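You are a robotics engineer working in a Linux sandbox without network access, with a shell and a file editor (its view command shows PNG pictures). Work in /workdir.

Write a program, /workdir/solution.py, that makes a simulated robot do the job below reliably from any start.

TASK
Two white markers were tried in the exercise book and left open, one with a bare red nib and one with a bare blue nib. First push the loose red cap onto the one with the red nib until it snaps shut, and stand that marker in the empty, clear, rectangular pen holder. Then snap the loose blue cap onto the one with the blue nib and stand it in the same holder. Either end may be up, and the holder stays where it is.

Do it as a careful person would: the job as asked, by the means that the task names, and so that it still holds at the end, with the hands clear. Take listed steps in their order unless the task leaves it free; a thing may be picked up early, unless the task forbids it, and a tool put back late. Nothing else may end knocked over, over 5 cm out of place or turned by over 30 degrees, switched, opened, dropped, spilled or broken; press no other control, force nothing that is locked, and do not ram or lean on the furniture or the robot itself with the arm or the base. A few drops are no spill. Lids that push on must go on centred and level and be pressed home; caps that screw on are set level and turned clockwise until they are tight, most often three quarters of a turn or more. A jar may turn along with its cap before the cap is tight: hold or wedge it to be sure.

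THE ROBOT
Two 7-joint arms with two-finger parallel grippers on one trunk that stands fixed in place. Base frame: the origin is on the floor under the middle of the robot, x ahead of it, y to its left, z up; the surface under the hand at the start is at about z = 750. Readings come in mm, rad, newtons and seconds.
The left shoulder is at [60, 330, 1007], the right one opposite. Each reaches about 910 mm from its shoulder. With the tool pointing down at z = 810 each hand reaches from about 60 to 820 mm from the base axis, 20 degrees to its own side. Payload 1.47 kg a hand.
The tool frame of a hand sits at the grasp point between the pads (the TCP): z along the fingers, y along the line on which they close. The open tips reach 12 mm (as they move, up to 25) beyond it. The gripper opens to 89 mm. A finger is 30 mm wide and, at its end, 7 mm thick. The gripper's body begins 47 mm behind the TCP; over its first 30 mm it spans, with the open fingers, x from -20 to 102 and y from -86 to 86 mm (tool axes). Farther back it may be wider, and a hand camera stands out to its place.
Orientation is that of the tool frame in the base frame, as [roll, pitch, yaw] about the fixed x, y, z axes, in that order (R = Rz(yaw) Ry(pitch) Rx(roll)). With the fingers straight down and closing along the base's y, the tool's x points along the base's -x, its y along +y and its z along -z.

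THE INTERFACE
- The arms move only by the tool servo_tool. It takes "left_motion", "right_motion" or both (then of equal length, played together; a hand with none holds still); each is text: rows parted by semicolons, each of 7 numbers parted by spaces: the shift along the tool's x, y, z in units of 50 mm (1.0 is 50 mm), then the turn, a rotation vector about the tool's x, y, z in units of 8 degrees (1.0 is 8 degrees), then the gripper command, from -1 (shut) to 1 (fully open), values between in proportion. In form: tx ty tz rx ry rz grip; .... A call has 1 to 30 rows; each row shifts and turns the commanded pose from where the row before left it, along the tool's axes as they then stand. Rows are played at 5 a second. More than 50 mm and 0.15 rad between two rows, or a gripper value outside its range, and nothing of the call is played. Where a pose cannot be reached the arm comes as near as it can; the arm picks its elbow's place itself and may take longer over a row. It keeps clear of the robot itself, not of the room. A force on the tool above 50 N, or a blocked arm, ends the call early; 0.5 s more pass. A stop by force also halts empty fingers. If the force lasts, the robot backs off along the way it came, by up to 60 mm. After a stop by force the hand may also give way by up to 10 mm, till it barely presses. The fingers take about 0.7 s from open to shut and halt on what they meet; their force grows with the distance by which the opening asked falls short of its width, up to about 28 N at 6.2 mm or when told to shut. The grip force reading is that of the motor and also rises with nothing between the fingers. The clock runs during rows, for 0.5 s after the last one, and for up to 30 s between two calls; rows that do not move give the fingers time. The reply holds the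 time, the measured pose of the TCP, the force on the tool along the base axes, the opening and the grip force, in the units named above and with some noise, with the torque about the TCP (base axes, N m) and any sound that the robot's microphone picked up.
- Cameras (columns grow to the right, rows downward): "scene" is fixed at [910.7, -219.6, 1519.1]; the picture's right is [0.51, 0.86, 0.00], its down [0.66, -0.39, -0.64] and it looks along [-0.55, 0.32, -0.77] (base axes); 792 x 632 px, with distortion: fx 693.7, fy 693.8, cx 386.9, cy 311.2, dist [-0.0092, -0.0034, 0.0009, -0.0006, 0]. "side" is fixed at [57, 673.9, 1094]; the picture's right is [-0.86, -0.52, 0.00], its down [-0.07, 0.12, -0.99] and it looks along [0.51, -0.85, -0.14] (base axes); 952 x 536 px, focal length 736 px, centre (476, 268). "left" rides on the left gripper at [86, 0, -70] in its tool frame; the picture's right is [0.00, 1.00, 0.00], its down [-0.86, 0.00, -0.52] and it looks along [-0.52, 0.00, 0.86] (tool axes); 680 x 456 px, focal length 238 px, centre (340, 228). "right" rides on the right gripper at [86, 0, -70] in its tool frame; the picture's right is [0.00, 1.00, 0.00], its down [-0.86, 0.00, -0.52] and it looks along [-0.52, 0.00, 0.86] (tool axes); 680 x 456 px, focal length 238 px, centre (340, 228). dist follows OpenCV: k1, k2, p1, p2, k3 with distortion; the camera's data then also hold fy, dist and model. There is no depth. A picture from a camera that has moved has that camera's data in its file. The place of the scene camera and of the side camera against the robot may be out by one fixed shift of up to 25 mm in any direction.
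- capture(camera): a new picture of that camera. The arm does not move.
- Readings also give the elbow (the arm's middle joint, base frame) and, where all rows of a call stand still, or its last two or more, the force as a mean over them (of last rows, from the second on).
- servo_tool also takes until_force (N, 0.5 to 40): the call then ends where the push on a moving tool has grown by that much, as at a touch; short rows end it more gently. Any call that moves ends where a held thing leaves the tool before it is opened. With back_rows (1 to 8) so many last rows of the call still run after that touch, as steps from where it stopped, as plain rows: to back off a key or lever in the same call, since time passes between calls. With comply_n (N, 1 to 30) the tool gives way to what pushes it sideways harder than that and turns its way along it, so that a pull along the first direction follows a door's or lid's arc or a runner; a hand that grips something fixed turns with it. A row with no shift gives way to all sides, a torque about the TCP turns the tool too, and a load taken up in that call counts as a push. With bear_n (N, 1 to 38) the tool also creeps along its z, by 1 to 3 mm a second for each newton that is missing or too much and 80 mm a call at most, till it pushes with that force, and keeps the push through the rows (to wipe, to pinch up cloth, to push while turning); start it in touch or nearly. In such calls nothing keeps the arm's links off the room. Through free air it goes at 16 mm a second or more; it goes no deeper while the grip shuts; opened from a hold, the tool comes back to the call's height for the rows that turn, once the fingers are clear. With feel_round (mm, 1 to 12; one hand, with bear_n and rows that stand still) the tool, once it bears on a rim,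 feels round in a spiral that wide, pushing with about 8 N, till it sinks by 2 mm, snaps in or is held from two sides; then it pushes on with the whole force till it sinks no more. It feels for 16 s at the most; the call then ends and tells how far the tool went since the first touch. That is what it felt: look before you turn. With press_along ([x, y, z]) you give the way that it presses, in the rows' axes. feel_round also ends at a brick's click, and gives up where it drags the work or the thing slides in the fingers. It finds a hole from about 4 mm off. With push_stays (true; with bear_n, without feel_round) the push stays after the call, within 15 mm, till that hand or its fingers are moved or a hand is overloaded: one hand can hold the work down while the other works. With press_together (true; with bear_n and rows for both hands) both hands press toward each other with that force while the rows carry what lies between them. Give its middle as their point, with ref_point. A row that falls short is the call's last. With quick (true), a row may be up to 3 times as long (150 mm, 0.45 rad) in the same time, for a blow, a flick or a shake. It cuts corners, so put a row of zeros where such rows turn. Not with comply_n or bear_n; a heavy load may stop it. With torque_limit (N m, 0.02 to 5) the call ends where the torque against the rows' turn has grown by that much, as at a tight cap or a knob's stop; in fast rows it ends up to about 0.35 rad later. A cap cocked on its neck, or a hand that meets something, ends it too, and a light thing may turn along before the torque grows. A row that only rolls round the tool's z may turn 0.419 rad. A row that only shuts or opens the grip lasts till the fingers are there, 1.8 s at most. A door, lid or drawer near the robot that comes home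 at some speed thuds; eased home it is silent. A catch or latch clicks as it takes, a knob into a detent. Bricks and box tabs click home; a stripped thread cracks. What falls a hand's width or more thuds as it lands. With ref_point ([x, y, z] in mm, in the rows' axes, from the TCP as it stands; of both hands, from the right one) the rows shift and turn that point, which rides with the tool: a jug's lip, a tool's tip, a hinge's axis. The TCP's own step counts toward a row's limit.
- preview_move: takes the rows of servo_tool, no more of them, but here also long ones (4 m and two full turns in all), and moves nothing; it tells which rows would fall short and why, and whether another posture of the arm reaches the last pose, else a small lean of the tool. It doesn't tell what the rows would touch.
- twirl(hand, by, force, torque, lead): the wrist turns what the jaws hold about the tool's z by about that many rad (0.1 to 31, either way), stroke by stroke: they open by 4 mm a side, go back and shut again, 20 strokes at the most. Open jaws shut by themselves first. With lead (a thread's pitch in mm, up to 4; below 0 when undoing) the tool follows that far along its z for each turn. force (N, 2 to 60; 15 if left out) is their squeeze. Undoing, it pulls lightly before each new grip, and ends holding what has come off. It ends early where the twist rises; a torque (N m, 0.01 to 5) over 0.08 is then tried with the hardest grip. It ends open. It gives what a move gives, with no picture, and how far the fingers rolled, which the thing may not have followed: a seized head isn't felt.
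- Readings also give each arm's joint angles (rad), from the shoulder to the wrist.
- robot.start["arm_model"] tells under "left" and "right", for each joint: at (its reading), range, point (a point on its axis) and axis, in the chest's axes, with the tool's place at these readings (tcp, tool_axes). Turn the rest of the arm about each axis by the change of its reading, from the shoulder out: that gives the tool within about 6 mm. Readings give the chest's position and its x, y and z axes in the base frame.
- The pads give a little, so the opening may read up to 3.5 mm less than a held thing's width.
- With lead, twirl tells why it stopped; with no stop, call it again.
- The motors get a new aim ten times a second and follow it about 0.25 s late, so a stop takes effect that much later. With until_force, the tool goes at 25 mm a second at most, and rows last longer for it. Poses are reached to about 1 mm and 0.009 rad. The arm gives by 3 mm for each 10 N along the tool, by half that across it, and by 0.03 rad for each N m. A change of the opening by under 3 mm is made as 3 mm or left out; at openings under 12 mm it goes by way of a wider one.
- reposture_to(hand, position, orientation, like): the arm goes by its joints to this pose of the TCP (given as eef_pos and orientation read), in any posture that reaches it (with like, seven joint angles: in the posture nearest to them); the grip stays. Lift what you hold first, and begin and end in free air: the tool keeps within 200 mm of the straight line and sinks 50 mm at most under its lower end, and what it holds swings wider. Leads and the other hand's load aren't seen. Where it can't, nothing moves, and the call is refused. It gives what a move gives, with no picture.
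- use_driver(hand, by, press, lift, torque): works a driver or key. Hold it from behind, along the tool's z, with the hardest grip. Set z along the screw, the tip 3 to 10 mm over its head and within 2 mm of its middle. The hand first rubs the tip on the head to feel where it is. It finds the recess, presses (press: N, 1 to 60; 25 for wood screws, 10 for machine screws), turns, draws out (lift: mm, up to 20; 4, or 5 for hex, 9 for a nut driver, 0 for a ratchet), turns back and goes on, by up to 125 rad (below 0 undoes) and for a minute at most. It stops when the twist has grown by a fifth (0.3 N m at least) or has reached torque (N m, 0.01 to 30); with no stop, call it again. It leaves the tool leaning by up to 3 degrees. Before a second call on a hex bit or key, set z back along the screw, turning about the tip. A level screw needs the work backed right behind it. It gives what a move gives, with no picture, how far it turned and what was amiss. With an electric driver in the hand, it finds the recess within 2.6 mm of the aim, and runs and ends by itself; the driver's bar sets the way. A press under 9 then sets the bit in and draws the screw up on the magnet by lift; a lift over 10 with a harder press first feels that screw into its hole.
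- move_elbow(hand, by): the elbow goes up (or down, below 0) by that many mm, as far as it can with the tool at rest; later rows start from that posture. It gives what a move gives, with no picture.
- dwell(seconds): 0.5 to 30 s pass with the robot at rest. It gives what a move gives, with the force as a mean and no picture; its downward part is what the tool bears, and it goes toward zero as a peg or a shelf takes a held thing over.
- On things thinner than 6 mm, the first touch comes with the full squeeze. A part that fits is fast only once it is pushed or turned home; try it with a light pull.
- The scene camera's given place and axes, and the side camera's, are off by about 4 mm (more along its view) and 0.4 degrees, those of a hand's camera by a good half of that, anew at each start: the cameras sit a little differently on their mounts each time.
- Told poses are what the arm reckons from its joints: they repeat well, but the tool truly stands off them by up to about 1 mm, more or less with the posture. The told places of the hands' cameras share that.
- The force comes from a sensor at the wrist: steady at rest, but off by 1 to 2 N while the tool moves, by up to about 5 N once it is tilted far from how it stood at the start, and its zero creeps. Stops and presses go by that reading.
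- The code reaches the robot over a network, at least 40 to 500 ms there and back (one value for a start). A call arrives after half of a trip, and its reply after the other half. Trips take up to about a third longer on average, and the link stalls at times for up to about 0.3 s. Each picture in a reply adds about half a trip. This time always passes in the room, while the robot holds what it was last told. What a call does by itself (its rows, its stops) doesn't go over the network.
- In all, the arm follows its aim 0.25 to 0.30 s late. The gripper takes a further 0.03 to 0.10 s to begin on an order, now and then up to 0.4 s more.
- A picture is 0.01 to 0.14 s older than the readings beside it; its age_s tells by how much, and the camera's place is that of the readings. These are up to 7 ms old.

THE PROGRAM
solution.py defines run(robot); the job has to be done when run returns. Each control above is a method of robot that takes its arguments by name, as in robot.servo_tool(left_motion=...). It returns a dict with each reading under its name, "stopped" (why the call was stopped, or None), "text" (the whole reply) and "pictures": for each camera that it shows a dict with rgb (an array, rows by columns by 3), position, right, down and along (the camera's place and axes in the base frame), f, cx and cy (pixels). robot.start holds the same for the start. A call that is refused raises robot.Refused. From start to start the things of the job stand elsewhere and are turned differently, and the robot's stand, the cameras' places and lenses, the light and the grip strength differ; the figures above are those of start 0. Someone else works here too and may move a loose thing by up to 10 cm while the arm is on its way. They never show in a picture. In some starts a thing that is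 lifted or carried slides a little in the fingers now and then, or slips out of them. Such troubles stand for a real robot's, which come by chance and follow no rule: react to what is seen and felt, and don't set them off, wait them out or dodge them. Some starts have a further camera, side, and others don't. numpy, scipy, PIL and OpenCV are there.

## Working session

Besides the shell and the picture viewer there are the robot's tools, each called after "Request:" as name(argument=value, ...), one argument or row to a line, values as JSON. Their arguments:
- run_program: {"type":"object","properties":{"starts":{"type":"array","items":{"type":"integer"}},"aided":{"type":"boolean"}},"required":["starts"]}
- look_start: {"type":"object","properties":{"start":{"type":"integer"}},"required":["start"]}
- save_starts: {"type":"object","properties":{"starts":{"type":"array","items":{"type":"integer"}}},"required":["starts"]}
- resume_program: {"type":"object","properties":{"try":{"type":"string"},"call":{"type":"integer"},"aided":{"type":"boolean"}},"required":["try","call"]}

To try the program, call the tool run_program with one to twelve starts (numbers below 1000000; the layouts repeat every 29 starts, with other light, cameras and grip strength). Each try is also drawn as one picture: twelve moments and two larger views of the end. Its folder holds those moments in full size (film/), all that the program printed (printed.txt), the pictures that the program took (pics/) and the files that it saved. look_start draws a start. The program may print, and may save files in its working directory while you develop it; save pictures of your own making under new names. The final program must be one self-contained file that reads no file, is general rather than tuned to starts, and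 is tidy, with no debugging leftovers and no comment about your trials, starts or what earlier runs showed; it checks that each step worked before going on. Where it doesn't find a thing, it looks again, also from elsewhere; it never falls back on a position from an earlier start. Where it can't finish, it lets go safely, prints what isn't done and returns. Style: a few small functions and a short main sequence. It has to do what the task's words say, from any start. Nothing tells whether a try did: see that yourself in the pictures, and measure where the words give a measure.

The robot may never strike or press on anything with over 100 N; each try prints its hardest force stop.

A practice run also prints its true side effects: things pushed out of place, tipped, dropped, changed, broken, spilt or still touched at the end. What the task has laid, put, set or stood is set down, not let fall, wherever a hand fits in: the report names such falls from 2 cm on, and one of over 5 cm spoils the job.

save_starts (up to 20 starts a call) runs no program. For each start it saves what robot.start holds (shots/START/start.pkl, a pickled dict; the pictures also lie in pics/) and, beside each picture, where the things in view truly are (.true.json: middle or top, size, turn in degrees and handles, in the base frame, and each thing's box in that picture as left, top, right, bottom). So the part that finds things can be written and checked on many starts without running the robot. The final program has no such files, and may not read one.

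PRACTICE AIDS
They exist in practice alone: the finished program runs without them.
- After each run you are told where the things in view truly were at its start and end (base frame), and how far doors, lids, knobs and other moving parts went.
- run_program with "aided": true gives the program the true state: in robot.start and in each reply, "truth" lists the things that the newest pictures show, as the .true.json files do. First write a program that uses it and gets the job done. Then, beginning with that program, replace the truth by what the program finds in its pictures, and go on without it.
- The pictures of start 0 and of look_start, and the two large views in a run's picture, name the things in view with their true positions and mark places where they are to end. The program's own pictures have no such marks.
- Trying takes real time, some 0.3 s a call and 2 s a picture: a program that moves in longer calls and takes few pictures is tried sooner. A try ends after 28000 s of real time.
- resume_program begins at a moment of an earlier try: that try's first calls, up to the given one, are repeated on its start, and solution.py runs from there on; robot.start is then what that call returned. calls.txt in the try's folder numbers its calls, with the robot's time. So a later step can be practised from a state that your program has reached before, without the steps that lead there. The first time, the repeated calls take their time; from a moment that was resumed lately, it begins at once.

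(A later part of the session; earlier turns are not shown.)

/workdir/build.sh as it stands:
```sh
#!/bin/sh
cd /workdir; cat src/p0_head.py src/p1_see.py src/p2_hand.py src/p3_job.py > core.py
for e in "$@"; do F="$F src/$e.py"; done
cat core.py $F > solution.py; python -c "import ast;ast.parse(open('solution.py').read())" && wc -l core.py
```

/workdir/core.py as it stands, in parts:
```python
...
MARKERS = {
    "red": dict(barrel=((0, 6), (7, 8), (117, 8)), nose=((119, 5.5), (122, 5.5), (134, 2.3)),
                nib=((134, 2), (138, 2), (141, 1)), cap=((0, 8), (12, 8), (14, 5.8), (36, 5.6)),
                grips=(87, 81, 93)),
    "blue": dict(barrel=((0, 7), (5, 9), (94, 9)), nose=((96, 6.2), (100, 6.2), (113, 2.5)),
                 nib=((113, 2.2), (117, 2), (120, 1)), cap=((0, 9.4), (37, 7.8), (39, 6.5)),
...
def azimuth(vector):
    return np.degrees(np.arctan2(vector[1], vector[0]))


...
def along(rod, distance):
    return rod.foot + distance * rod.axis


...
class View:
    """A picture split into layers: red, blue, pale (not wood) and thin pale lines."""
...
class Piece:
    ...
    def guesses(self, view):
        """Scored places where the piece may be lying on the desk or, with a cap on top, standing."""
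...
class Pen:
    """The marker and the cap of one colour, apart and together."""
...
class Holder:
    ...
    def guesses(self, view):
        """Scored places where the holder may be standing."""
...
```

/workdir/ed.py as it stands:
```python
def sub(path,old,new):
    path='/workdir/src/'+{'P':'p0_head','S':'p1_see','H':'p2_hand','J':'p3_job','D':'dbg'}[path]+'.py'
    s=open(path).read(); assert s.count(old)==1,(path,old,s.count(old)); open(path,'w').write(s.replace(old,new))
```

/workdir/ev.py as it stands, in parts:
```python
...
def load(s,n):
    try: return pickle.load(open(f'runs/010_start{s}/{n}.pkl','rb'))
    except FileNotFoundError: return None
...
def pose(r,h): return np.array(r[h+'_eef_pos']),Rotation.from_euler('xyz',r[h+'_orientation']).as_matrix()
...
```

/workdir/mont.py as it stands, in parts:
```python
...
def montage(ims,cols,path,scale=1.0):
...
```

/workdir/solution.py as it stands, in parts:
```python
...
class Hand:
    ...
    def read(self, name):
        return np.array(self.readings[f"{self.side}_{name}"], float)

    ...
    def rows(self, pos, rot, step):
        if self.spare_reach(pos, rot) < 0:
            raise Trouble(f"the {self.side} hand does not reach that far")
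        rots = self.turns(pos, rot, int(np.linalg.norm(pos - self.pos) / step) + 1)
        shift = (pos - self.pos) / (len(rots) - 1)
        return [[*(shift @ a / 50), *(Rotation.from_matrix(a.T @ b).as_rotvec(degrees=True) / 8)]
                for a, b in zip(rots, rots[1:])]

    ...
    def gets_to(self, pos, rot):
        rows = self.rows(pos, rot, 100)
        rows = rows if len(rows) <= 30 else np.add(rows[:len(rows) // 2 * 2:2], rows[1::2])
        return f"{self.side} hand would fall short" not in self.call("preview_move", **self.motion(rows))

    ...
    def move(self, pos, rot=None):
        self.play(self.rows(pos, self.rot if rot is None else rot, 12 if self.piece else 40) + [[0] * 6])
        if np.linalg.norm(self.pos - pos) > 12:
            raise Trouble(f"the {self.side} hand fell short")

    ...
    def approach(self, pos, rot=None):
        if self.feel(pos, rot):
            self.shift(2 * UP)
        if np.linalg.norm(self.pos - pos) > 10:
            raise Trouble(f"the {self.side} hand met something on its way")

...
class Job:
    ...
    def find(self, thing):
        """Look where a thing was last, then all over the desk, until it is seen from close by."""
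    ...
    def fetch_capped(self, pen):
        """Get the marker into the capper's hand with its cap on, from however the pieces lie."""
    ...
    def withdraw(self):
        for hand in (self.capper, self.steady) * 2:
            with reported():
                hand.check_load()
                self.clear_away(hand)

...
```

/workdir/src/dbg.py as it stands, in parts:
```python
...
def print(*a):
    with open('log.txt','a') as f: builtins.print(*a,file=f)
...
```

```bash
cd /workdir && ls runs/032_start83/*.pkl | xargs -n1 basename | tr '\n' ' ' | cut -c1-500; echo; cat > chk.py <<'E'
import sys,pickle,numpy as np,cv2
from core import *
np.set_printoptions(precision=1,suppress=True)
p=pickle.load(open(sys.argv[1],'rb')); v=View(p['pic'],p['eye'],p['axes'])
pen=Pen('red',**MARKERS['red'])
print('hand',p['pos'],azimuth(p['rot'][:,1])+90,'truth',p['T']['red whiteboard marker']['centre'])
for s,r in pen.marker.guesses(v): print('%.2f'%s,r.foot,azimuth(r.axis),along(r,70),along(r,87))
cv2.imwrite('/tmp/a.png',p['pic']['rgb'][...,::-1])
E
for f in runs/032_start83/v1[2-7]_r_take.pkl; do echo $f; python chk.py $f; cp /tmp/a.png /tmp/$(basename $f .pkl).png; done; grep -n "" runs/032_start83/calls.txt | sed -n '112,124p' | cut -c1-200
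```

```text
v01_r_survey.pkl v02_l_survey.pkl v03_l_look_at.pkl v04_l_look_at.pkl v05_r_look_at.pkl v06_r_take.pkl v07_l_take.pkl v08_l_look_at.pkl v09_l_look_at.pkl v10_l_look_at.pkl v11_l_take.pkl v12_l_look_at.pkl v13_r_take.pkl v14_l_look_at.pkl v15_l_look_at.pkl v16_r_look_at.pkl v17_r_take.pkl v18_l_take.pkl v19_l_put_cap_on.pkl v20_r_put_cap_on.pkl v21_l_stand_in_holder.pkl v22_r_stand_in_holder.pkl v23_l_look_at.pkl v24_r_look_at.pkl v25_l_look_at.pkl v26_l_look_at.pkl v27_l_look_at.pkl v28_r_look_a

runs/032_start83/v13_r_take.pkl
hand [ 601.1 -139.6  811.9] -79.58342605439867 truth [601.0, -123.0, 758.0]
0.06 [ 491.1 -270.1  758. ] 36.25 [ 547.6 -228.7  758. ] [ 561.3 -218.6  758. ]
0.79 [600.3 -52.8 758. ] -89.49999999999999 [ 600.9 -122.8  758. ] [ 601.1 -139.8  758. ]
runs/032_start83/v17_r_take.pkl
hand [ 601.7 -139.9  812.7] 260.59120501140774 truth [601.0, -123.0, 758.0]
0.04 [ 512.7 -294.7  758. ] 49.75 [ 557.9 -241.3  758. ] [ 568.9 -228.3  758. ]
0.78 [600.4 -52.5 758. ] -89.49999999999999 [ 601.  -122.5  758. ] [ 601.1 -139.5  758. ]
112:112 208.2 s servo_tool
113:113 208.4 s capture
114:114 209.8 s servo_tool
115:115 211.9 s servo_tool
116:116 212.8 s servo_tool
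117:117 214.6 s servo_tool
118:118 219.1 s servo_tool
119:119 220.0 s move_elbow
120:120 220.9 s servo_tool
121:121 223.4 s servo_tool
122:122 224.3 s move_elbow
123:123 224.5 s capture
124:124 226.7 s servo_tool
```

```bash
cd /workdir && cat > e2.py <<'E'
from ed import sub
sub('P','''One hand stands a marker nib up on the desk.  The other sets the cap on it,
presses it home and carries the marker by its cap into the holder.
''','''One hand (steady) stands a marker nib up on the desk.  The other (capper) sets the cap on it,
presses it home and carries the marker by its cap into the holder.  A step that does not
work out raises Trouble; the hands then withdraw, look again and go on from what they find.
''')
sub('H','''    def read(self, name):
''','''    def read(self, name):
''')
sub('H','''        self.grip, self.heard, self.park_x = 1.0, "", 520
        self.piece = self.load = self.taken_as = None
''','''        self.grip, self.heard, self.park_x = 1.0, "", 520
        self.piece = None       # what the jaws hold
        self.load = None        # how it sits in them (tool frame)
        self.taken_as = None    # how the hand was turned when it took it
''')
sub('H','''    def rows(self, pos, rot, step):
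''','''    def rows(self, pos, rot, step):
        """Rows of at most `step` mm that lead straight to a pose."""
''')
sub('H','''    def gets_to(self, pos, rot):
''','''    def gets_to(self, pos, rot):
        """Whether the robot's preview reaches a pose."""
''')
sub('H','''    def move(self, pos, rot=None):
''','''    def move(self, pos, rot=None):
        """Move through free air, slowly if something is held."""
''')
sub('H','''    def approach(self, pos, rot=None):
''','''    def approach(self, pos, rot=None):
        """Move gently to a pose near the desk; only a touch just short of it is put up with."""
''')
sub('J','''    def withdraw(self):
''','''    def withdraw(self):
        """Park both hands; a second round finishes what a slip or a stop has cut short."""
''')
sub('J','''    def fetch_capped(self, pen):''','''    def cap_marker(self, pen):''')
sub('J','''                    self.fetch_capped(pen)''','''                    self.cap_marker(pen)''')
E
python e2.py; ./build.sh; python -m pyflakes solution.py 2>&1 | head; awk 'length>118{print FILENAME": "FNR": "length}' solution.py; grep -nE "truth|pickle|open\(|start" solution.py; tail -62 solution.py
```

```text
911 core.py
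python3.13: No module named pyflakes
114:def climb(score, start, steps):
116:    place = np.array(start, float)
230:    def fit(self, view, rod_at, starts, steps):
233:        best, numbers = climb(score, max(starts, key=score), steps)
437:        start, above = self.raised(self.pos, *rots), self.raised(pos, rot)
438:        if start[2] > self.pos[2] + 2:
439:            self.move(start)
494:        pictures = self.robot.start["pictures"][self.side], self.picture()
572:        readings = dict(robot.start)
            if np.linalg.norm(a - b) < 18 and np.linalg.norm(top[:2]) < 70:
                pen.whole.place = None
                self.filled.append(top)
                return True
        return False

    def cap_marker(self, pen):
        """Get the marker into the capper's hand with its cap on, from however the pieces lie."""
        steady, capper = self.steady, self.capper
        self.prepare(pen)
        if pen.snapped and stands(pen.whole.place):
            ways = [(abs(yaw) / 20, *self.grip_by_cap(pen, pen.whole.place, yaw)) for yaw in range(-180, 180, 15)]
            return self.take(capper, pen.whole, ways)
        self.pick(steady, pen.whole if pen.snapped else pen.marker)
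        if not pen.snapped:
            self.pick(capper, pen.cap)
        steady.check_load()
        self.stand_up(steady)
        yaw = steady.yaw + steady.sign * 120
        if not pen.snapped:
            self.put_cap_on(pen, yaw)
        self.hand_over(pen, yaw)

    def withdraw(self):
        """Park both hands; a second round finishes what a slip or a stop has cut short."""
        for hand in (self.capper, self.steady) * 2:
            with reported():
                hand.check_load()
                self.clear_away(hand)

    def finish(self, pen):
        """Cap one marker and stand it in the holder; gives True once it is seen there."""
        self.chosen, self.patience = [], 25
        while self.patience > 0:
            self.patience -= 1
            with reported():
                if len(self.bare) == 0:
                    self.survey()
                self.find(self.holder)
                if pen.snapped and not any(hand.piece for hand in self.hands) and self.in_holder(pen):
                    return True
                if self.capper.piece is not pen.whole:
                    self.cap_marker(pen)
                self.stand_in_holder(pen)
            self.withdraw()
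        return False

    def let_go(self):
        """Put down whatever is still held, and get the hands clear."""
        for _ in range(3):
            with reported():
                self.empty_hands()
            self.withdraw()


def run(robot):
    job = Job(robot)
    undone = list(dropwhile(job.finish, job.pens))
    job.let_go()
    for pen in undone:
        state = "is capped but was not seen standing" if pen.snapped else "is neither capped nor"
        print(f"Not done: the {pen.colour} marker {state} in the holder.")
```

Request:
run_program(
  starts=[101,102,103,104,105,106,107,108,109,110,111,112],
)

```text
start 101: the program ran to its end; ended at 1369 s after 803 calls; force stops 0; side effects: scale tare was pressed out of turn; picture: runs/033_start101/film.png
truly, at the start (base frame, mm): red whiteboard marker middle [620.0, -241.0, 758.0], turned 117.0 degrees; pen holder middle [472.0, -34.0, 801.0], turned 29.0 degrees; blue big-tank marker middle [533.0, -170.0, 759.0], turned 86.0 degrees; blue big-tank marker cap middle [530.0, 69.0, 769.0], turned -90.0 degrees; red whiteboard marker cap middle [650.0, 100.0, 768.0], turned -90.0 degrees
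truly, at the end (base frame, mm): red whiteboard marker middle [661.0, -157.0, 758.0], turned 90.0 degrees; pen holder middle [472.0, -34.0, 801.0], turned 29.0 degrees; blue big-tank marker middle [533.0, -170.0, 759.0], turned 86.0 degrees; red whiteboard marker cap middle [766.0, 250.0, 773.0], turned -49.0 degrees; scale power key middle [789.0, 347.0, 766.0], slid to -0.0 (shut 0.0, open 2.0); scale tare key middle [773.0, 236.0, 766.0], slid to -0.0 (shut 0.0, open 2.0); blue big-tank marker cap middle [530.0, 69.0, 769.0], turned -90.0 degrees; desk scale middle [856.0, 280.0, 759.0], turned -98.0 degrees; charging pad middle [750.0, -585.0, 754.0], turned -90.0 degrees; exercise book's right page middle [857.0, -140.0, 754.0], its own corners [[744.0, -85.0, 752.0], [761.0, -221.0, 754.0], [970.0, -195.0, 753.0], [952.0, -58.0, 752.0]], 100% lying open; exercise book middle [857.0, -141.0, 752.0], turned -83.0 degrees; small whiteboard middle [800.0, 610.0, 753.0], turned -87.0 degrees; game controller middle [962.0, -337.0, 768.0], turned -90.0 degrees; charging pad lead middle [850.0, -629.0, 752.0]; wallet middle [975.0, 450.0, 759.0], turned -78.0 degrees
truly, parts that move: right desk drawer slides from 0 (shut) to 320 (open) mm: 0 at the start, 0 to 0 on the way, 0 at the end; scale power key slides from 0 (shut) to 2 (open) mm: -0 at the start, -0 to -0 on the way, -0 at the end; scale tare key slides from 0 (shut) to 2 (open) mm: -0 at the start, -0 to 0.4 on the way, -0 at the end; left desk drawer slides from 0 (shut) to 320 (open) mm: 0 at the start, 0 to 0 on the way, 0 at the end; exercise book cover turns from 180 (shut) to 0 (open) degrees: 0 at the start, 0 to 0 on the way, 0 at the end; controller back button slides from 0 (shut) to 2 (open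) mm: -0 at the start, -0 to -0 on the way, -0 at the end; controller pairing button slides from 0 (shut) to 2 (open) mm: -0 at the start, -0 to -0 on the way, -0 at the end; thumb stick turns from 0 (shut) to 20 (open) degrees: 0 at the start, 0 to 0 on the way, 0 at the end
the red cap slipped out of the left hand
the red cap slipped out of the left hand
the red cap slipped out of the left hand
the red cap slipped out of the left hand
the red cap slipped out of the left hand
the red cap is no longer where it was
the left hand met something on its way
the red cap is no longer where it was
the red cap is no longer where it was
the red cap is no longer where it was
the left hand met something on its way
the red cap is no longer where it was
the red cap is no longer where it was
the red cap is no longer where it was
the red cap is no longer where it was
the left hand met something on its way
the red cap is no longer where it was
the red cap is no longer where it was
the left hand met something on its way
the left hand met something on its way
the red cap is no longer where it was
the red cap is no longer where it was
the red cap is no longer where it was
the red cap is no longer where it was
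the left hand met something on its way
Not done: the red marker is neither capped nor in the holder.
Not done: the blue marker is neither capped nor in the holder.

start 102: the program ran to its end; ended at 409 s after 252 calls; force stops 0; side effects: none; picture: runs/033_start102/film.png
truly, at the start (base frame, mm): red whiteboard marker middle [570.0, -141.0, 758.0], turned 117.0 degrees; pen holder middle [430.0, 86.0, 801.0], turned 97.0 degrees; blue big-tank marker middle [483.0, -70.0, 759.0], turned 86.0 degrees; blue big-tank marker cap middle [480.0, 169.0, 769.0], turned -90.0 degrees; red whiteboard marker cap middle [600.0, 200.0, 768.0], turned -90.0 degrees; scale tare key middle [723.0, 335.0, 766.0], slid to -0.0 (shut 0.0, open 2.0)
truly, at the end (base frame, mm): red whiteboard marker middle [445.0, 61.0, 824.0], turned -93.0 degrees; pen holder middle [429.0, 86.0, 801.0], turned 99.0 degrees; blue big-tank marker middle [416.0, 111.0, 814.0], turned -92.0 degrees; scale tare key middle [723.0, 335.0, 766.0], slid to -0.0 (shut 0.0, open 2.0); blue big-tank marker cap middle [408.0, 115.0, 866.0], turned -166.0 degrees; red whiteboard marker cap middle [456.0, 55.0, 886.0], turned -118.0 degrees; scale power key middle [738.0, 446.0, 766.0], slid to -0.0 (shut 0.0, open 2.0); charging pad middle [700.0, -485.0, 754.0], turned -90.0 degrees; desk scale middle [806.0, 379.0, 759.0], turned -98.0 degrees; charging pad lead middle [800.0, -529.0, 752.0]; exercise book's left page middle [789.0, 99.0, 754.0], its own corners [[677.0, 154.0, 753.0], [694.0, 17.0, 752.0], [902.0, 44.0, 752.0], [885.0, 180.0, 756.0]], 100% lying open; exercise book cover middle [790.0, 97.0, 752.0], turned to 0.0 degrees (shut 180.0, open 0.0); exercise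 book's right page middle [807.0, -40.0, 754.0], its own corners [[694.0, 15.0, 752.0], [711.0, -121.0, 754.0], [920.0, -95.0, 753.0], [902.0, 42.0, 752.0]], 100% lying open; exercise book middle [807.0, -41.0, 752.0], turned -83.0 degrees
truly, parts that move: scale tare key slides from 0 (shut) to 2 (open) mm: -0 at the start, -0 to -0 on the way, -0 at the end; right desk drawer slides from 0 (shut) to 320 (open) mm: 0 at the start, 0 to 0 on the way, 0 at the end; scale power key slides from 0 (shut) to 2 (open) mm: -0 at the start, -0 to -0 on the way, -0 at the end; left desk drawer slides from 0 (shut) to 320 (open) mm: 0 at the start, 0 to 0 on the way, 0 at the end; exercise book cover turns from 180 (shut) to 0 (open) degrees: 0 at the start, 0 to 0 on the way, 0 at the end

start 103: the program ran to its end; ended at 519 s after 287 calls; force stops 0; side effects: none; picture: runs/033_start103/film.png
truly, at the start (base frame, mm): red whiteboard marker middle [570.0, -191.0, 758.0], turned 117.0 degrees; pen holder middle [564.0, -83.0, 801.0], turned 32.0 degrees; blue big-tank marker middle [483.0, -120.0, 759.0], turned 86.0 degrees; blue big-tank marker cap middle [480.0, 119.0, 769.0], turned -90.0 degrees; red whiteboard marker cap middle [600.0, 150.0, 768.0], turned -90.0 degrees
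truly, at the end (base frame, mm): red whiteboard marker middle [594.0, -78.0, 824.0], turned -137.0 degrees; pen holder middle [564.0, -83.0, 801.0], turned 32.0 degrees; blue big-tank marker middle [537.0, -87.0, 814.0], turned -102.0 degrees; blue big-tank marker cap middle [529.0, -85.0, 866.0], turned -139.0 degrees; red whiteboard marker cap middle [605.0, -83.0, 886.0], turned -165.0 degrees; scale tare key middle [723.0, 285.0, 766.0], slid to -0.0 (shut 0.0, open 2.0); scale power key middle [738.0, 396.0, 766.0], slid to -0.0 (shut 0.0, open 2.0); right desk drawer middle [579.0, -220.0, 652.0], slid to 0.0 (shut 0.0, open 320.0); charging pad middle [700.0, -535.0, 754.0], turned -90.0 degrees; desk scale middle [806.0, 329.0, 759.0], turned -98.0 degrees; exercise book's right page middle [807.0, -90.0, 754.0], its own corners [[694.0, -35.0, 752.0], [711.0, -171.0, 754.0], [920.0, -145.0, 753.0], [902.0, -8.0, 752.0]], 100% lying open; charging pad lead middle [800.0, -579.0, 752.0]; exercise book middle [807.0, -91.0, 752.0], turned -83.0 degrees; exercise book's left page middle [789.0, 49.0, 754.0], its own corners [[677.0, 104.0, 753.0], [694.0, -33.0, 752.0], [902.0, -6.0, 752.0], [885.0, 130.0, 756.0]], 100% lying open; game controller middle [912.0, -287.0, 768.0], turned -90.0 degrees; exercise book cover middle [790.0, 47.0, 752.0], turned to 0.0 degrees (shut 180.0, open 0.0)
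truly, parts that move: right desk drawer slides from 0 (shut) to 320 (open) mm: 0 at the start, 0 to 0 on the way, 0 at the end; scale tare key slides from 0 (shut) to 2 (open) mm: -0 at the start, -0 to -0 on the way, -0 at the end; scale power key slides from 0 (shut) to 2 (open) mm: -0 at the start, -0 to -0 on the way, -0 at the end; left desk drawer slides from 0 (shut) to 320 (open) mm: 0 at the start, 0 to 0 on the way, 0 at the end; exercise book cover turns from 180 (shut) to 0 (open) degrees: 0 at the start, 0 to 0 on the way, 0 at the end; controller back button slides from 0 (shut) to 2 (open) mm: -0 at the start, -0 to -0 on the way, -0 at the end; controller pairing button slides from 0 (shut) to 2 (open) mm: -0 at the start, -0 to -0 on the way, -0 at the end
the red capped marker slipped out of the left hand

start 104: the program ran to its end; ended at 520 s after 258 calls; force stops 0; side effects: none; picture: runs/033_start104/film.png
truly, at the start (base frame, mm): red whiteboard marker middle [520.0, -191.0, 758.0], turned 117.0 degrees; pen holder middle [352.0, -3.0, 801.0], turned -80.0 degrees; blue big-tank marker middle [433.0, -120.0, 759.0], turned 86.0 degrees; blue big-tank marker cap middle [430.0, 119.0, 769.0], turned -90.0 degrees; red whiteboard marker cap middle [550.0, 150.0, 768.0], turned -90.0 degrees
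truly, at the end (base frame, mm): red whiteboard marker middle [367.0, -26.0, 823.0], turned -108.0 degrees; pen holder middle [351.0, -2.0, 801.0], turned -81.0 degrees; blue big-tank marker middle [345.0, 21.0, 813.0], turned -108.0 degrees; desk scale middle [756.0, 329.0, 759.0], turned -98.0 degrees; charging pad middle [650.0, -535.0, 754.0], turned -90.0 degrees; red whiteboard marker cap middle [380.0, -35.0, 885.0], turned -138.0 degrees; blue big-tank marker cap middle [345.0, 21.0, 866.0], turned -131.0 degrees; exercise book's right page middle [757.0, -90.0, 754.0], its own corners [[644.0, -35.0, 752.0], [661.0, -171.0, 754.0], [870.0, -145.0, 753.0], [852.0, -8.0, 752.0]], 100% lying open; charging pad lead middle [750.0, -579.0, 752.0]; exercise book middle [757.0, -91.0, 752.0], turned -83.0 degrees; exercise book's left page middle [739.0, 49.0, 754.0], its own corners [[627.0, 104.0, 753.0], [644.0, -33.0, 752.0], [852.0, -6.0, 752.0], [835.0, 130.0, 756.0]], 100% lying open; game controller middle [862.0, -287.0, 768.0], turned -90.0 degrees; exercise book cover middle [740.0, 47.0, 752.0], turned to 0.0 degrees (shut 180.0, open 0.0); controller pairing button middle [890.0, -272.0, 786.0], slid to -0.0 (shut 0.0, open 2.0); thumb stick middle [906.0, -274.0, 793.0], turned to 0.0 degrees (shut 0.0, open 20.0)
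truly, parts that move: controller pairing button slides from 0 (shut) to 2 (open) mm: -0 at the start, -0 to -0 on the way, -0 at the end; thumb stick turns from 0 (shut) to 20 (open) degrees: 0 at the start, 0 to 0 on the way, 0 at the end; scale tare key slides from 0 (shut) to 2 (open) mm: -0 at the start, -0 to -0 on the way, -0 at the end; scale power key slides from 0 (shut) to 2 (open) mm: -0 at the start, -0 to -0 on the way, -0 at the end; exercise book cover turns from 180 (shut) to 0 (open) degrees: 0 at the start, 0 to 0 on the way, 0 at the end

start 105: the program ran to its end; ended at 518 s after 312 calls; force stops 0; side effects: none; picture: runs/033_start105/film.png
truly, at the start (base frame, mm): red whiteboard marker middle [620.0, -191.0, 758.0], turned 117.0 degrees; pen holder middle [672.0, 238.0, 801.0], turned -102.0 degrees; blue big-tank marker middle [533.0, -120.0, 759.0], turned 86.0 degrees; blue big-tank marker cap middle [530.0, 119.0, 769.0], turned -90.0 degrees
truly, at the end (base frame, mm): red whiteboard marker middle [690.0, 264.0, 824.0], turned -67.0 degrees; pen holder middle [672.0, 238.0, 801.0], turned -102.0 degrees; blue big-tank marker middle [658.0, 214.0, 814.0], turned 109.0 degrees; red whiteboard marker cap middle [702.0, 267.0, 886.0], turned -141.0 degrees; blue big-tank marker cap middle [649.0, 211.0, 865.0], turned 64.0 degrees; scale tare key middle [773.0, 285.0, 766.0], slid to -0.0 (shut 0.0, open 2.0); scale power key middle [788.0, 396.0, 766.0], slid to -0.0 (shut 0.0, open 2.0); charging pad middle [750.0, -535.0, 754.0], turned -90.0 degrees; desk scale middle [856.0, 329.0, 759.0], turned -98.0 degrees; exercise book's right page middle [857.0, -90.0, 754.0], its own corners [[744.0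, -35.0, 752.0], [761.0, -171.0, 754.0], [970.0, -145.0, 753.0], [952.0, -8.0, 752.0]], 100% lying open; charging pad lead middle [850.0, -579.0, 752.0]; exercise book middle [857.0, -91.0, 752.0], turned -83.0 degrees; controller back button middle [978.0, -287.0, 786.0], slid to -0.0 (shut 0.0, open 2.0); game controller middle [962.0, -287.0, 768.0], turned -90.0 degrees; exercise book's left page middle [839.0, 49.0, 754.0], its own corners [[727.0, 104.0, 753.0], [744.0, -33.0, 752.0], [952.0, -6.0, 752.0], [935.0, 130.0, 756.0]], 100% lying open; exercise book cover middle [840.0, 47.0, 752.0], turned to 0.0 degrees (shut 180.0, open 0.0)
truly, parts that move: right desk drawer slides from 0 (shut) to 320 (open) mm: 0 at the start, 0 to 0 on the way, 0 at the end; scale tare key slides from 0 (shut) to 2 (open) mm: -0 at the start, -0 to -0 on the way, -0 at the end; scale power key slides from 0 (shut) to 2 (open) mm: -0 at the start, -0 to -0 on the way, -0 at the end; left desk drawer slides from 0 (shut) to 320 (open) mm: 0 at the start, 0 to 0 on the way, 0 at the end; exercise book cover turns from 180 (shut) to 0 (open) degrees: 0 at the start, 0 to 0 on the way, 0 at the end; controller back button slides from 0 (shut) to 2 (open) mm: -0 at the start, -0 to -0 on the way, -0 at the end; controller pairing button slides from 0 (shut) to 2 (open) mm: -0 at the start, -0 to -0 on the way, -0 at the end
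the blue capped marker slipped out of the left hand

start 106: the program ran to its end; ended at 645 s after 315 calls; force stops 0; side effects: none; picture: runs/033_start106/film.png
truly, at the start (base frame, mm): red whiteboard marker middle [620.0, -191.0, 758.0], turned 117.0 degrees; pen holder middle [682.0, -80.0, 801.0], turned 11.0 degrees; blue big-tank marker middle [533.0, -120.0, 759.0], turned 86.0 degrees; blue big-tank marker cap middle [530.0, 119.0, 769.0], turned -90.0 degrees; red whiteboard marker cap middle [650.0, 150.0, 768.0], turned -90.0 degrees
truly, at the end (base frame, mm): red whiteboard marker middle [710.0, -86.0, 824.0], turned -103.0 degrees; pen holder middle [679.0, -80.0, 801.0], turned 13.0 degrees; blue big-tank marker middle [653.0, -76.0, 814.0], turned -95.0 degrees; scale tare key middle [773.0, 285.0, 766.0], slid to -0.0 (shut 0.0, open 2.0); red whiteboard marker cap middle [718.0, -93.0, 886.0], turned -130.0 degrees; scale power key middle [788.0, 396.0, 766.0], slid to -0.0 (shut 0.0, open 2.0); blue big-tank marker cap middle [646.0, -70.0, 865.0], turned -126.0 degrees; desk scale middle [856.0, 329.0, 759.0], turned -98.0 degrees; charging pad middle [750.0, -535.0, 754.0], turned -90.0 degrees; exercise book's right page middle [857.0, -90.0, 754.0], its own corners [[744.0, -35.0, 752.0], [761.0, -171.0, 754.0], [970.0, -145.0, 753.0], [952.0, -8.0, 752.0]], 100% lying open; exercise book middle [857.0, -91.0, 752.0], turned -83.0 degrees; charging pad lead middle [850.0, -579.0, 752.0]; exercise book's left page middle [839.0, 49.0, 754.0], its own corners [[727.0, 104.0, 753.0], [744.0, -33.0, 752.0], [952.0, -6.0, 752.0], [935.0, 130.0, 756.0]], 100% lying open; game controller middle [962.0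, -287.0, 768.0], turned -90.0 degrees; exercise book cover middle [840.0, 47.0, 752.0], turned to 0.0 degrees (shut 180.0, open 0.0); small whiteboard middle [800.0, 660.0, 753.0], turned -87.0 degrees
truly, parts that move: right desk drawer slides from 0 (shut) to 320 (open) mm: 0 at the start, 0 to 0 on the way, 0 at the end; scale tare key slides from 0 (shut) to 2 (open) mm: -0 at the start, -0 to -0 on the way, -0 at the end; scale power key slides from 0 (shut) to 2 (open) mm: -0 at the start, -0 to -0 on the way, -0 at the end; left desk drawer slides from 0 (shut) to 320 (open) mm: 0 at the start, 0 to 0 on the way, 0 at the end; exercise book cover turns from 180 (shut) to 0 (open) degrees: 0 at the start, 0 to 0 on the way, 0 at the end; thumb stick turns from 0 (shut) to 20 (open) degrees: 0 at the start, 0 to 0 on the way, 0 at the end; controller back button slides from 0 (shut) to 2 (open) mm: -0 at the start, -0 to -0 on the way, -0 at the end; controller pairing button slides from 0 (shut) to 2 (open) mm: -0 at the start, -0 to -0 on the way, -0 at the end
the left hand met something on its way
the red capped marker is not seen in the left hand

start 107: the program ran to its end; ended at 447 s after 254 calls; force stops 0; side effects: none; picture: runs/033_start107/film.png
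truly, at the start (base frame, mm): red whiteboard marker middle [570.0, -191.0, 758.0], turned 117.0 degrees; pen holder middle [510.0, 220.0, 801.0], turned -156.0 degrees; blue big-tank marker middle [483.0, -120.0, 759.0], turned 86.0 degrees; blue big-tank marker cap middle [480.0, 119.0, 769.0], turned -90.0 degrees; red whiteboard marker cap middle [600.0, 150.0, 768.0], turned -90.0 degrees
truly, at the end (base frame, mm): red whiteboard marker middle [540.0, 221.0, 824.0], turned -74.0 degrees; pen holder middle [510.0, 220.0, 801.0], turned -157.0 degrees; blue big-tank marker middle [483.0, 219.0, 814.0], turned -75.0 degrees; red whiteboard marker cap middle [552.0, 213.0, 886.0], turned -88.0 degrees; blue big-tank marker cap middle [475.0, 223.0, 866.0], turned -29.0 degrees; charging pad middle [700.0, -535.0, 754.0], turned -90.0 degrees; desk scale middle [806.0, 329.0, 759.0], turned -98.0 degrees; exercise book's right page middle [807.0, -90.0, 754.0], its own corners [[694.0, -35.0, 752.0], [711.0, -171.0, 754.0], [920.0, -145.0, 753.0], [902.0, -8.0, 752.0]], 100% lying open; exercise book middle [807.0, -91.0, 752.0], turned -83.0 degrees; charging pad lead middle [800.0, -579.0, 752.0]; exercise book's left page middle [789.0, 49.0, 754.0], its own corners [[677.0, 104.0, 753.0], [694.0, -33.0, 752.0], [902.0, -6.0, 752.0], [885.0, 130.0, 756.0]], 100% lying open; exercise book cover middle [790.0, 47.0, 752.0], turned to 0.0 degrees (shut 180.0, open 0.0); game controller middle [912.0, -287.0, 768.0], turned -90.0 degrees; small whiteboard middle [750.0, 660.0, 753.0], turned -87.0 degrees
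truly, parts that move: right desk drawer slides from 0 (shut) to 320 (open) mm: 0 at the start, 0 to 0 on the way, 0 at the end; scale tare key slides from 0 (shut) to 2 (open) mm: -0 at the start, -0 to -0 on the way, -0 at the end; scale power key slides from 0 (shut) to 2 (open) mm: -0 at the start, -0 to -0 on the way, -0 at the end; left desk drawer slides from 0 (shut) to 320 (open) mm: 0 at the start, 0 to 0 on the way, 0 at the end; exercise book cover turns from 180 (shut) to 0 (open) degrees: 0 at the start, 0 to 0 on the way, 0 at the end; thumb stick turns from 0 (shut) to 20 (open) degrees: 0 at the start, 0 to 0 on the way, 0 at the end

start 108: the program ran to its end; ended at 508 s after 266 calls; force stops 0; side effects: none; picture: runs/033_start108/film.png
truly, at the start (base frame, mm): red whiteboard marker middle [520.0, -191.0, 758.0], turned 117.0 degrees; pen holder middle [558.0, -26.0, 801.0], turned 45.0 degrees; blue big-tank marker middle [433.0, -120.0, 759.0], turned 86.0 degrees; blue big-tank marker cap middle [430.0, 119.0, 769.0], turned -90.0 degrees; red whiteboard marker cap middle [550.0, 150.0, 768.0], turned -90.0 degrees
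truly, at the end (base frame, mm): red whiteboard marker middle [585.0, -15.0, 824.0], turned -93.0 degrees; pen holder middle [558.0, -26.0, 801.0], turned 45.0 degrees; blue big-tank marker middle [534.0, -38.0, 814.0], turned -98.0 degrees; scale tare key middle [673.0, 285.0, 766.0], slid to -0.0 (shut 0.0, open 2.0); scale power key middle [688.0, 396.0, 766.0], slid to -0.0 (shut 0.0, open 2.0); blue big-tank marker cap middle [524.0, -36.0, 865.0], turned -129.0 degrees; desk scale middle [756.0, 329.0, 759.0], turned -98.0 degrees; charging pad middle [650.0, -535.0, 754.0], turned -90.0 degrees; right desk drawer middle [529.0, -220.0, 652.0], slid to 0.0 (shut 0.0, open 320.0); red whiteboard marker cap middle [599.0, -17.0, 886.0], turned -120.0 degrees; exercise book's right page middle [757.0, -90.0, 754.0], its own corners [[644.0, -35.0, 752.0], [661.0, -171.0, 754.0], [870.0, -145.0, 753.0], [852.0, -8.0, 752.0]], 100% lying open; charging pad lead middle [750.0, -579.0, 752.0]; exercise book middle [757.0, -91.0, 752.0], turned -83.0 degrees; exercise book's left page middle [739.0, 49.0, 754.0], its own corners [[627.0, 104.0, 753.0], [644.0, -33.0, 752.0], [852.0, -6.0, 752.0], [835.0, 130.0, 756.0]], 100% lying open; game controller middle [862.0, -287.0, 768.0], turned -90.0 degrees; exercise book cover middle [740.0, 47.0, 752.0], turned to 0.0 degrees (shut 180.0, open 0.0)
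truly, parts that move: right desk drawer slides from 0 (shut) to 320 (open) mm: 0 at the start, 0 to 0 on the way, 0 at the end; thumb stick turns from 0 (shut) to 20 (open) degrees: 0 at the start, 0 to 0 on the way, 0 at the end; scale tare key slides from 0 (shut) to 2 (open) mm: -0 at the start, -0 to -0 on the way, -0 at the end; scale power key slides from 0 (shut) to 2 (open) mm: -0 at the start, -0 to -0 on the way, -0 at the end; exercise book cover turns from 180 (shut) to 0 (open) degrees: 0 at the start, 0 to 0 on the way, 0 at the end

start 109: the program ran to its end; ended at 456 s after 276 calls; force stops 0; side effects: none; picture: runs/033_start109/film.png
truly, at the start (base frame, mm): red whiteboard marker middle [570.0, -141.0, 758.0], turned 117.0 degrees; pen holder middle [407.0, 37.0, 801.0], turned -64.0 degrees; blue big-tank marker middle [483.0, -70.0, 759.0], turned 86.0 degrees; blue big-tank marker cap middle [480.0, 169.0, 769.0], turned -90.0 degrees; red whiteboard marker cap middle [600.0, 200.0, 768.0], turned -90.0 degrees
truly, at the end (base frame, mm): red whiteboard marker middle [428.0, 19.0, 823.0], turned -100.0 degrees; pen holder middle [406.0, 38.0, 801.0], turned -63.0 degrees; blue big-tank marker middle [386.0, 58.0, 814.0], turned -99.0 degrees; scale tare key middle [723.0, 335.0, 766.0], slid to -0.0 (shut 0.0, open 2.0); scale power key middle [738.0, 446.0, 766.0], slid to -0.0 (shut 0.0, open 2.0); charging pad middle [700.0, -485.0, 754.0], turned -90.0 degrees; blue big-tank marker cap middle [377.0, 58.0, 866.0], turned -140.0 degrees; red whiteboard marker cap middle [443.0, 16.0, 885.0], turned -129.0 degrees; desk scale middle [806.0, 379.0, 759.0], turned -98.0 degrees; charging pad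 lead middle [800.0, -529.0, 752.0]; exercise book's left page middle [789.0, 99.0, 754.0], its own corners [[677.0, 154.0, 753.0], [694.0, 17.0, 752.0], [902.0, 44.0, 752.0], [885.0, 180.0, 756.0]], 100% lying open; exercise book cover middle [790.0, 97.0, 752.0], turned to 0.0 degrees (shut 180.0, open 0.0); exercise book's right page middle [807.0, -40.0, 754.0], its own corners [[694.0, 15.0, 752.0], [711.0, -121.0, 754.0], [920.0, -95.0, 753.0], [902.0, 42.0, 752.0]], 100% lying open; exercise book middle [807.0, -41.0, 752.0], turned -83.0 degrees
truly, parts that move: right desk drawer slides from 0 (shut) to 320 (open) mm: 0 at the start, 0 to 0 on the way, 0 at the end; scale tare key slides from 0 (shut) to 2 (open) mm: -0 at the start, -0 to -0 on the way, -0 at the end; scale power key slides from 0 (shut) to 2 (open) mm: -0 at the start, -0 to -0 on the way, -0 at the end; left desk drawer slides from 0 (shut) to 320 (open) mm: 0 at the start, 0 to 0 on the way, 0 at the end; exercise book cover turns from 180 (shut) to 0 (open) degrees: 0 at the start, 0 to 0 on the way, 0 at the end

start 110: the program ran to its end; ended at 451 s after 254 calls; force stops 0; side effects: none; picture: runs/033_start110/film.png
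truly, at the start (base frame, mm): red whiteboard marker middle [620.0, -141.0, 758.0], turned 117.0 degrees; pen holder middle [672.0, 41.0, 801.0], turned 138.0 degrees; blue big-tank marker middle [533.0, -70.0, 759.0], turned 86.0 degrees; blue big-tank marker cap middle [530.0, 169.0, 769.0], turned -90.0 degrees; red whiteboard marker cap middle [650.0, 200.0, 768.0], turned -90.0 degrees
truly, at the end (base frame, mm): red whiteboard marker middle [698.0, 31.0, 824.0], turned -84.0 degrees; pen holder middle [670.0, 42.0, 801.0], turned 136.0 degrees; blue big-tank marker middle [645.0, 53.0, 814.0], turned -84.0 degrees; scale tare key middle [773.0, 335.0, 766.0], slid to -0.0 (shut 0.0, open 2.0); scale power key middle [788.0, 446.0, 766.0], slid to -0.0 (shut 0.0, open 2.0); blue big-tank marker cap middle [636.0, 51.0, 865.0], turned -135.0 degrees; charging pad middle [750.0, -485.0, 754.0], turned -90.0 degrees; red whiteboard marker cap middle [712.0, 34.0, 886.0], turned -113.0 degrees; desk scale middle [856.0, 379.0, 759.0], turned -98.0 degrees; charging pad lead middle [850.0, -529.0, 752.0]; exercise book's left page middle [839.0, 99.0, 754.0], its own corners [[727.0, 154.0, 753.0], [744.0, 17.0, 752.0], [952.0, 44.0, 752.0], [935.0, 180.0, 756.0]], 100% lying open; exercise book cover middle [840.0, 97.0, 752.0], turned to 0.0 degrees (shut 180.0, open 0.0); game controller middle [962.0, -237.0, 768.0], turned -90.0 degrees; exercise book's right page middle [857.0, -40.0, 754.0], its own corners [[744.0, 15.0, 752.0], [761.0, -121.0, 754.0], [970.0, -95.0, 753.0], [952.0, 42.0, 752.0]], 100% lying open; exercise book middle [857.0, -41.0, 752.0], turned -83.0 degrees
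truly, parts that move: right desk drawer slides from 0 (shut) to 320 (open) mm: 0 at the start, 0 to 0 on the way, 0 at the end; scale tare key slides from 0 (shut) to 2 (open) mm: -0 at the start, -0 to -0 on the way, -0 at the end; scale power key slides from 0 (shut) to 2 (open) mm: -0 at the start, -0 to -0 on the way, -0 at the end; left desk drawer slides from 0 (shut) to 320 (open) mm: 0 at the start, 0 to 0 on the way, 0 at the end; exercise book cover turns from 180 (shut) to 0 (open) degrees: 0 at the start, 0 to 0 on the way, 0 at the end; thumb stick turns from 0 (shut) to 20 (open) degrees: 0 at the start, 0 to 0 on the way, 0 at the end; controller back button slides from 0 (shut) to 2 (open) mm: -0 at the start, -0 to -0 on the way, -0 at the end; controller pairing button slides from 0 (shut) to 2 (open) mm: -0 at the start, -0 to -0 on the way, -0 at the end

start 111: the program ran to its end; ended at 452 s after 269 calls; force stops 0; side effects: none; picture: runs/033_start111/film.png
truly, at the start (base frame, mm): red whiteboard marker middle [570.0, -191.0, 758.0], turned 117.0 degrees; pen holder middle [638.0, 1.0, 801.0], turned 76.0 degrees; blue big-tank marker middle [483.0, -120.0, 759.0], turned 86.0 degrees; blue big-tank marker cap middle [480.0, 119.0, 769.0], turned -90.0 degrees; red whiteboard marker cap middle [600.0, 150.0, 768.0], turned -90.0 degrees
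truly, at the end (base frame, mm): red whiteboard marker middle [644.0, -26.0, 824.0], turned -94.0 degrees; pen holder middle [638.0, 4.0, 801.0], turned 75.0 degrees; blue big-tank marker middle [636.0, 31.0, 814.0], turned -89.0 degrees; scale tare key middle [723.0, 285.0, 766.0], slid to -0.0 (shut 0.0, open 2.0); scale power key middle [738.0, 396.0, 766.0], slid to -0.0 (shut 0.0, open 2.0); blue big-tank marker cap middle [629.0, 38.0, 865.0], turned -119.0 degrees; red whiteboard marker cap middle [649.0, -36.0, 886.0], turned -101.0 degrees; charging pad middle [700.0, -535.0, 754.0], turned -90.0 degrees; desk scale middle [806.0, 329.0, 759.0], turned -98.0 degrees; exercise book's right page middle [807.0, -90.0, 754.0], its own corners [[694.0, -35.0, 752.0], [711.0, -171.0, 754.0], [920.0, -145.0, 753.0], [902.0, -8.0, 752.0]], 100% lying open; charging pad lead middle [800.0, -579.0, 752.0]; exercise book middle [807.0, -91.0, 752.0], turned -83.0 degrees; exercise book's left page middle [789.0, 49.0, 754.0], its own corners [[677.0, 104.0, 753.0], [694.0, -33.0, 752.0], [902.0, -6.0, 752.0], [885.0, 130.0, 756.0]], 100% lying open; exercise book cover middle [790.0, 47.0, 752.0], turned to 0.0 degrees (shut 180.0, open 0.0); game controller middle [912.0, -287.0, 768.0], turned -90.0 degrees; small whiteboard middle [750.0, 660.0, 753.0], turned -87.0 degrees
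truly, parts that move: right desk drawer slides from 0 (shut) to 320 (open) mm: 0 at the start, 0 to 0 on the way, 0 at the end; scale tare key slides from 0 (shut) to 2 (open) mm: -0 at the start, -0 to -0 on the way, -0 at the end; scale power key slides from 0 (shut) to 2 (open) mm: -0 at the start, -0 to -0 on the way, -0 at the end; left desk drawer slides from 0 (shut) to 320 (open) mm: 0 at the start, 0 to 0 on the way, 0 at the end; exercise book cover turns from 180 (shut) to 0 (open) degrees: 0 at the start, 0 to 0 on the way, 0 at the end; controller back button slides from 0 (shut) to 2 (open) mm: -0 at the start, -0 to -0 on the way, -0 at the end; thumb stick turns from 0 (shut) to 20 (open) degrees: 0 at the start, 0 to 0 on the way, 0 at the end; controller pairing button slides from 0 (shut) to 2 (open) mm: -0 at the start, -0 to -0 on the way, -0 at the end

start 112: the program ran to its end; ended at 494 s after 266 calls; force stops 0; side effects: none; picture: runs/033_start112/film.png
truly, at the start (base frame, mm): red whiteboard marker middle [570.0, -191.0, 758.0], turned 117.0 degrees; pen holder middle [452.0, 4.0, 801.0], turned -166.0 degrees; blue big-tank marker middle [483.0, -120.0, 759.0], turned 86.0 degrees; blue big-tank marker cap middle [480.0, 119.0, 769.0], turned -90.0 degrees; red whiteboard marker cap middle [600.0, 150.0, 768.0], turned -90.0 degrees; right desk drawer middle [579.0, -220.0, 652.0], slid to 0.0 (shut 0.0, open 320.0)
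truly, at the end (base frame, mm): red whiteboard marker middle [483.0, -1.0, 824.0], turned -97.0 degrees; pen holder middle [452.0, 4.0, 801.0], turned -166.0 degrees; blue big-tank marker middle [424.0, 7.0, 814.0], turned -102.0 degrees; scale tare key middle [723.0, 285.0, 766.0], slid to -0.0 (shut 0.0, open 2.0); charging pad middle [700.0, -535.0, 754.0], turned -90.0 degrees; desk scale middle [806.0, 329.0, 759.0], turned -98.0 degrees; red whiteboard marker cap middle [491.0, -9.0, 886.0], turned -127.0 degrees; blue big-tank marker cap middle [418.0, 13.0, 866.0], turned -103.0 degrees; exercise book's right page middle [807.0, -90.0, 754.0], its own corners [[694.0, -35.0, 752.0], [711.0, -171.0, 754.0], [920.0, -145.0, 753.0], [902.0, -8.0, 752.0]], 100% lying open; charging pad lead middle [800.0, -579.0, 752.0]; exercise book middle [807.0, -91.0, 752.0], turned -83.0 degrees; exercise book's left page middle [789.0, 49.0, 754.0], its own corners [[677.0, 104.0, 753.0], [694.0, -33.0, 752.0], [902.0, -6.0, 752.0], [885.0, 130.0, 756.0]], 100% lying open; exercise book cover middle [790.0, 47.0, 752.0], turned to 0.0 degrees (shut 180.0, open 0.0); game controller middle [912.0, -287.0, 768.0], turned -90.0 degrees
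truly, parts that move: right desk drawer slides from 0 (shut) to 320 (open) mm: 0 at the start, 0 to 0 on the way, 0 at the end; scale tare key slides from 0 (shut) to 2 (open) mm: -0 at the start, -0 to -0 on the way, -0 at the end; scale power key slides from 0 (shut) to 2 (open) mm: -0 at the start, -0 to -0 on the way, -0 at the end; left desk drawer slides from 0 (shut) to 320 (open) mm: 0 at the start, 0 to 0 on the way, 0 at the end; exercise book cover turns from 180 (shut) to 0 (open) degrees: 0 at the start, 0 to 0 on the way, 0 at the end
```

```bash
cd /workdir && cp solution.py final_v1.py && ls runs/033_start101/pics | grep png | tr '\n' ' ' | cut -c1-1500; echo; grep -c "" runs/033_start101/calls.txt; head -c 400 runs/033_start101/pics/$(ls runs/033_start101/pics | grep json | tail -1); cat mont.py | head -20
```

```text
000_left.png 000_right.png 000_scene.png 000_side.png 010_right.png 011_right.png 019_left.png 020_left.png 027_right.png 035_left.png 042_right.png 051_right.png 067_left.png 080_left.png 085_left.png 090_left.png 111_left.png 130_right.png 137_left.png 141_left.png 148_right.png 157_left.png 169_right.png 175_left.png 182_right.png 191_left.png 210_left.png 219_right.png 232_left.png 243_left.png 247_left.png 252_left.png 270_left.png 284_right.png 291_left.png 295_left.png 301_right.png 310_left.png 317_right.png 324_left.png 330_right.png 339_left.png 349_right.png 355_left.png 362_right.png 370_left.png 378_right.png 384_left.png 390_right.png 399_left.png 406_right.png 412_left.png 419_right.png 427_left.png 434_right.png 441_left.png 447_right.png 455_left.png 466_right.png 472_left.png 478_right.png 487_left.png 494_right.png 500_left.png 506_right.png 515_left.png 522_right.png 528_left.png 535_right.png 543_left.png 550_right.png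 556_left.png 563_right.png 571_left.png 578_right.png 584_left.png 591_right.png 599_left.png 609_right.png 615_left.png 622_right.png 630_left.png 637_right.png 643_left.png 649_right.png 658_left.png 665_right.png 671_left.png 677_right.png 686_left.png 696_right.png 702_left.png 708_right.png 716_left.png 727_right.png 733_left.png 739_right.png 747_left.png 754_right.png 761_left.png 767_right.png 775_left.png 782_right.png 788_left.png 794_right.png 803_left.png 810_right.png 816_left.png 822_right.png 830_left.png 837_right.png 844_le

803
{"position": [687.8, 157.7, 833.1], "right": [-0.7669, 0.6417, 0.0031], "down": [0.3102, 0.3665, 0.8773], "along": [0.5618, 0.6737, -0.4801], "f": 237.5, "cx": 340.0, "cy": 228.0, "age_s": 0.126}import numpy as np,cv2
def montage(ims,cols,path,scale=1.0):
    h=max(i.shape[0] for i in ims);w=max(i.shape[1] for i in ims)
    rows=(len(ims)+cols-1)//cols
    M=np.zeros((rows*h,cols*w,3),np.uint8)
    for k,i in enumerate(ims):
        M[(k//cols)*h:(k//cols)*h+i.shape[0],(k%cols)*w:(k%cols)*w+i.shape[1]]=i
    if scale!=1: M=cv2.resize(M,None,fx=scale,fy=scale,interpolation=cv2.INTER_AREA if scale<1 else cv2.INTER_CUBIC)
    cv2.imwrite(path,M[:,:,::-1])
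```

View /workdir/runs/033_start101/film.png

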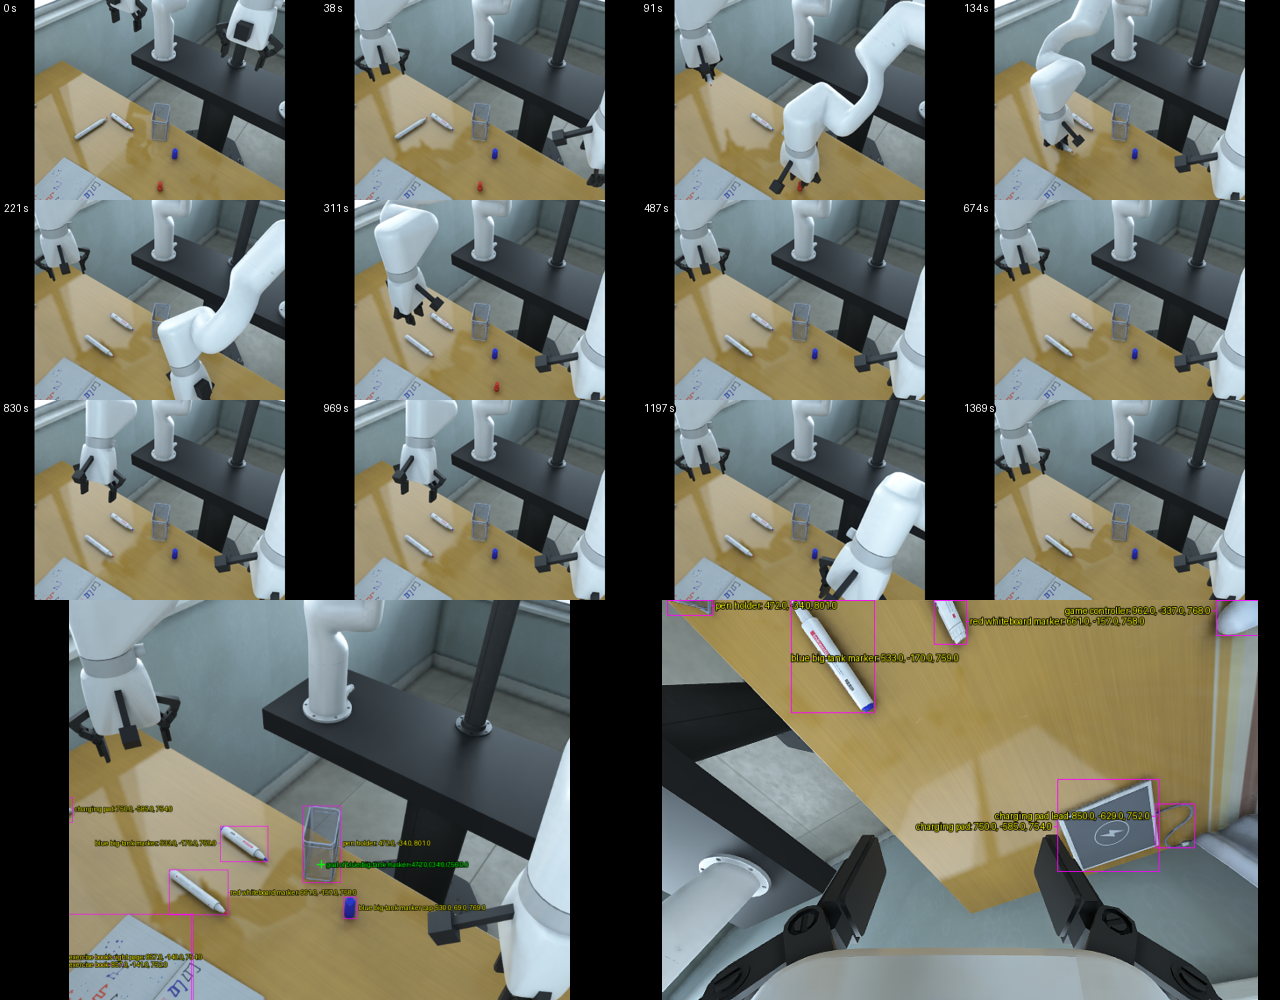

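```bash
cd /workdir && python - <<'E'
import cv2,numpy as np
from mont import montage
ims=[cv2.imread('runs/033_start101/pics/%s_left.png'%n)[...,::-1] for n in ('295','310','339','370')]
montage(ims,2,'/tmp/m.png',0.8)
E
```

```text
(no output)
```

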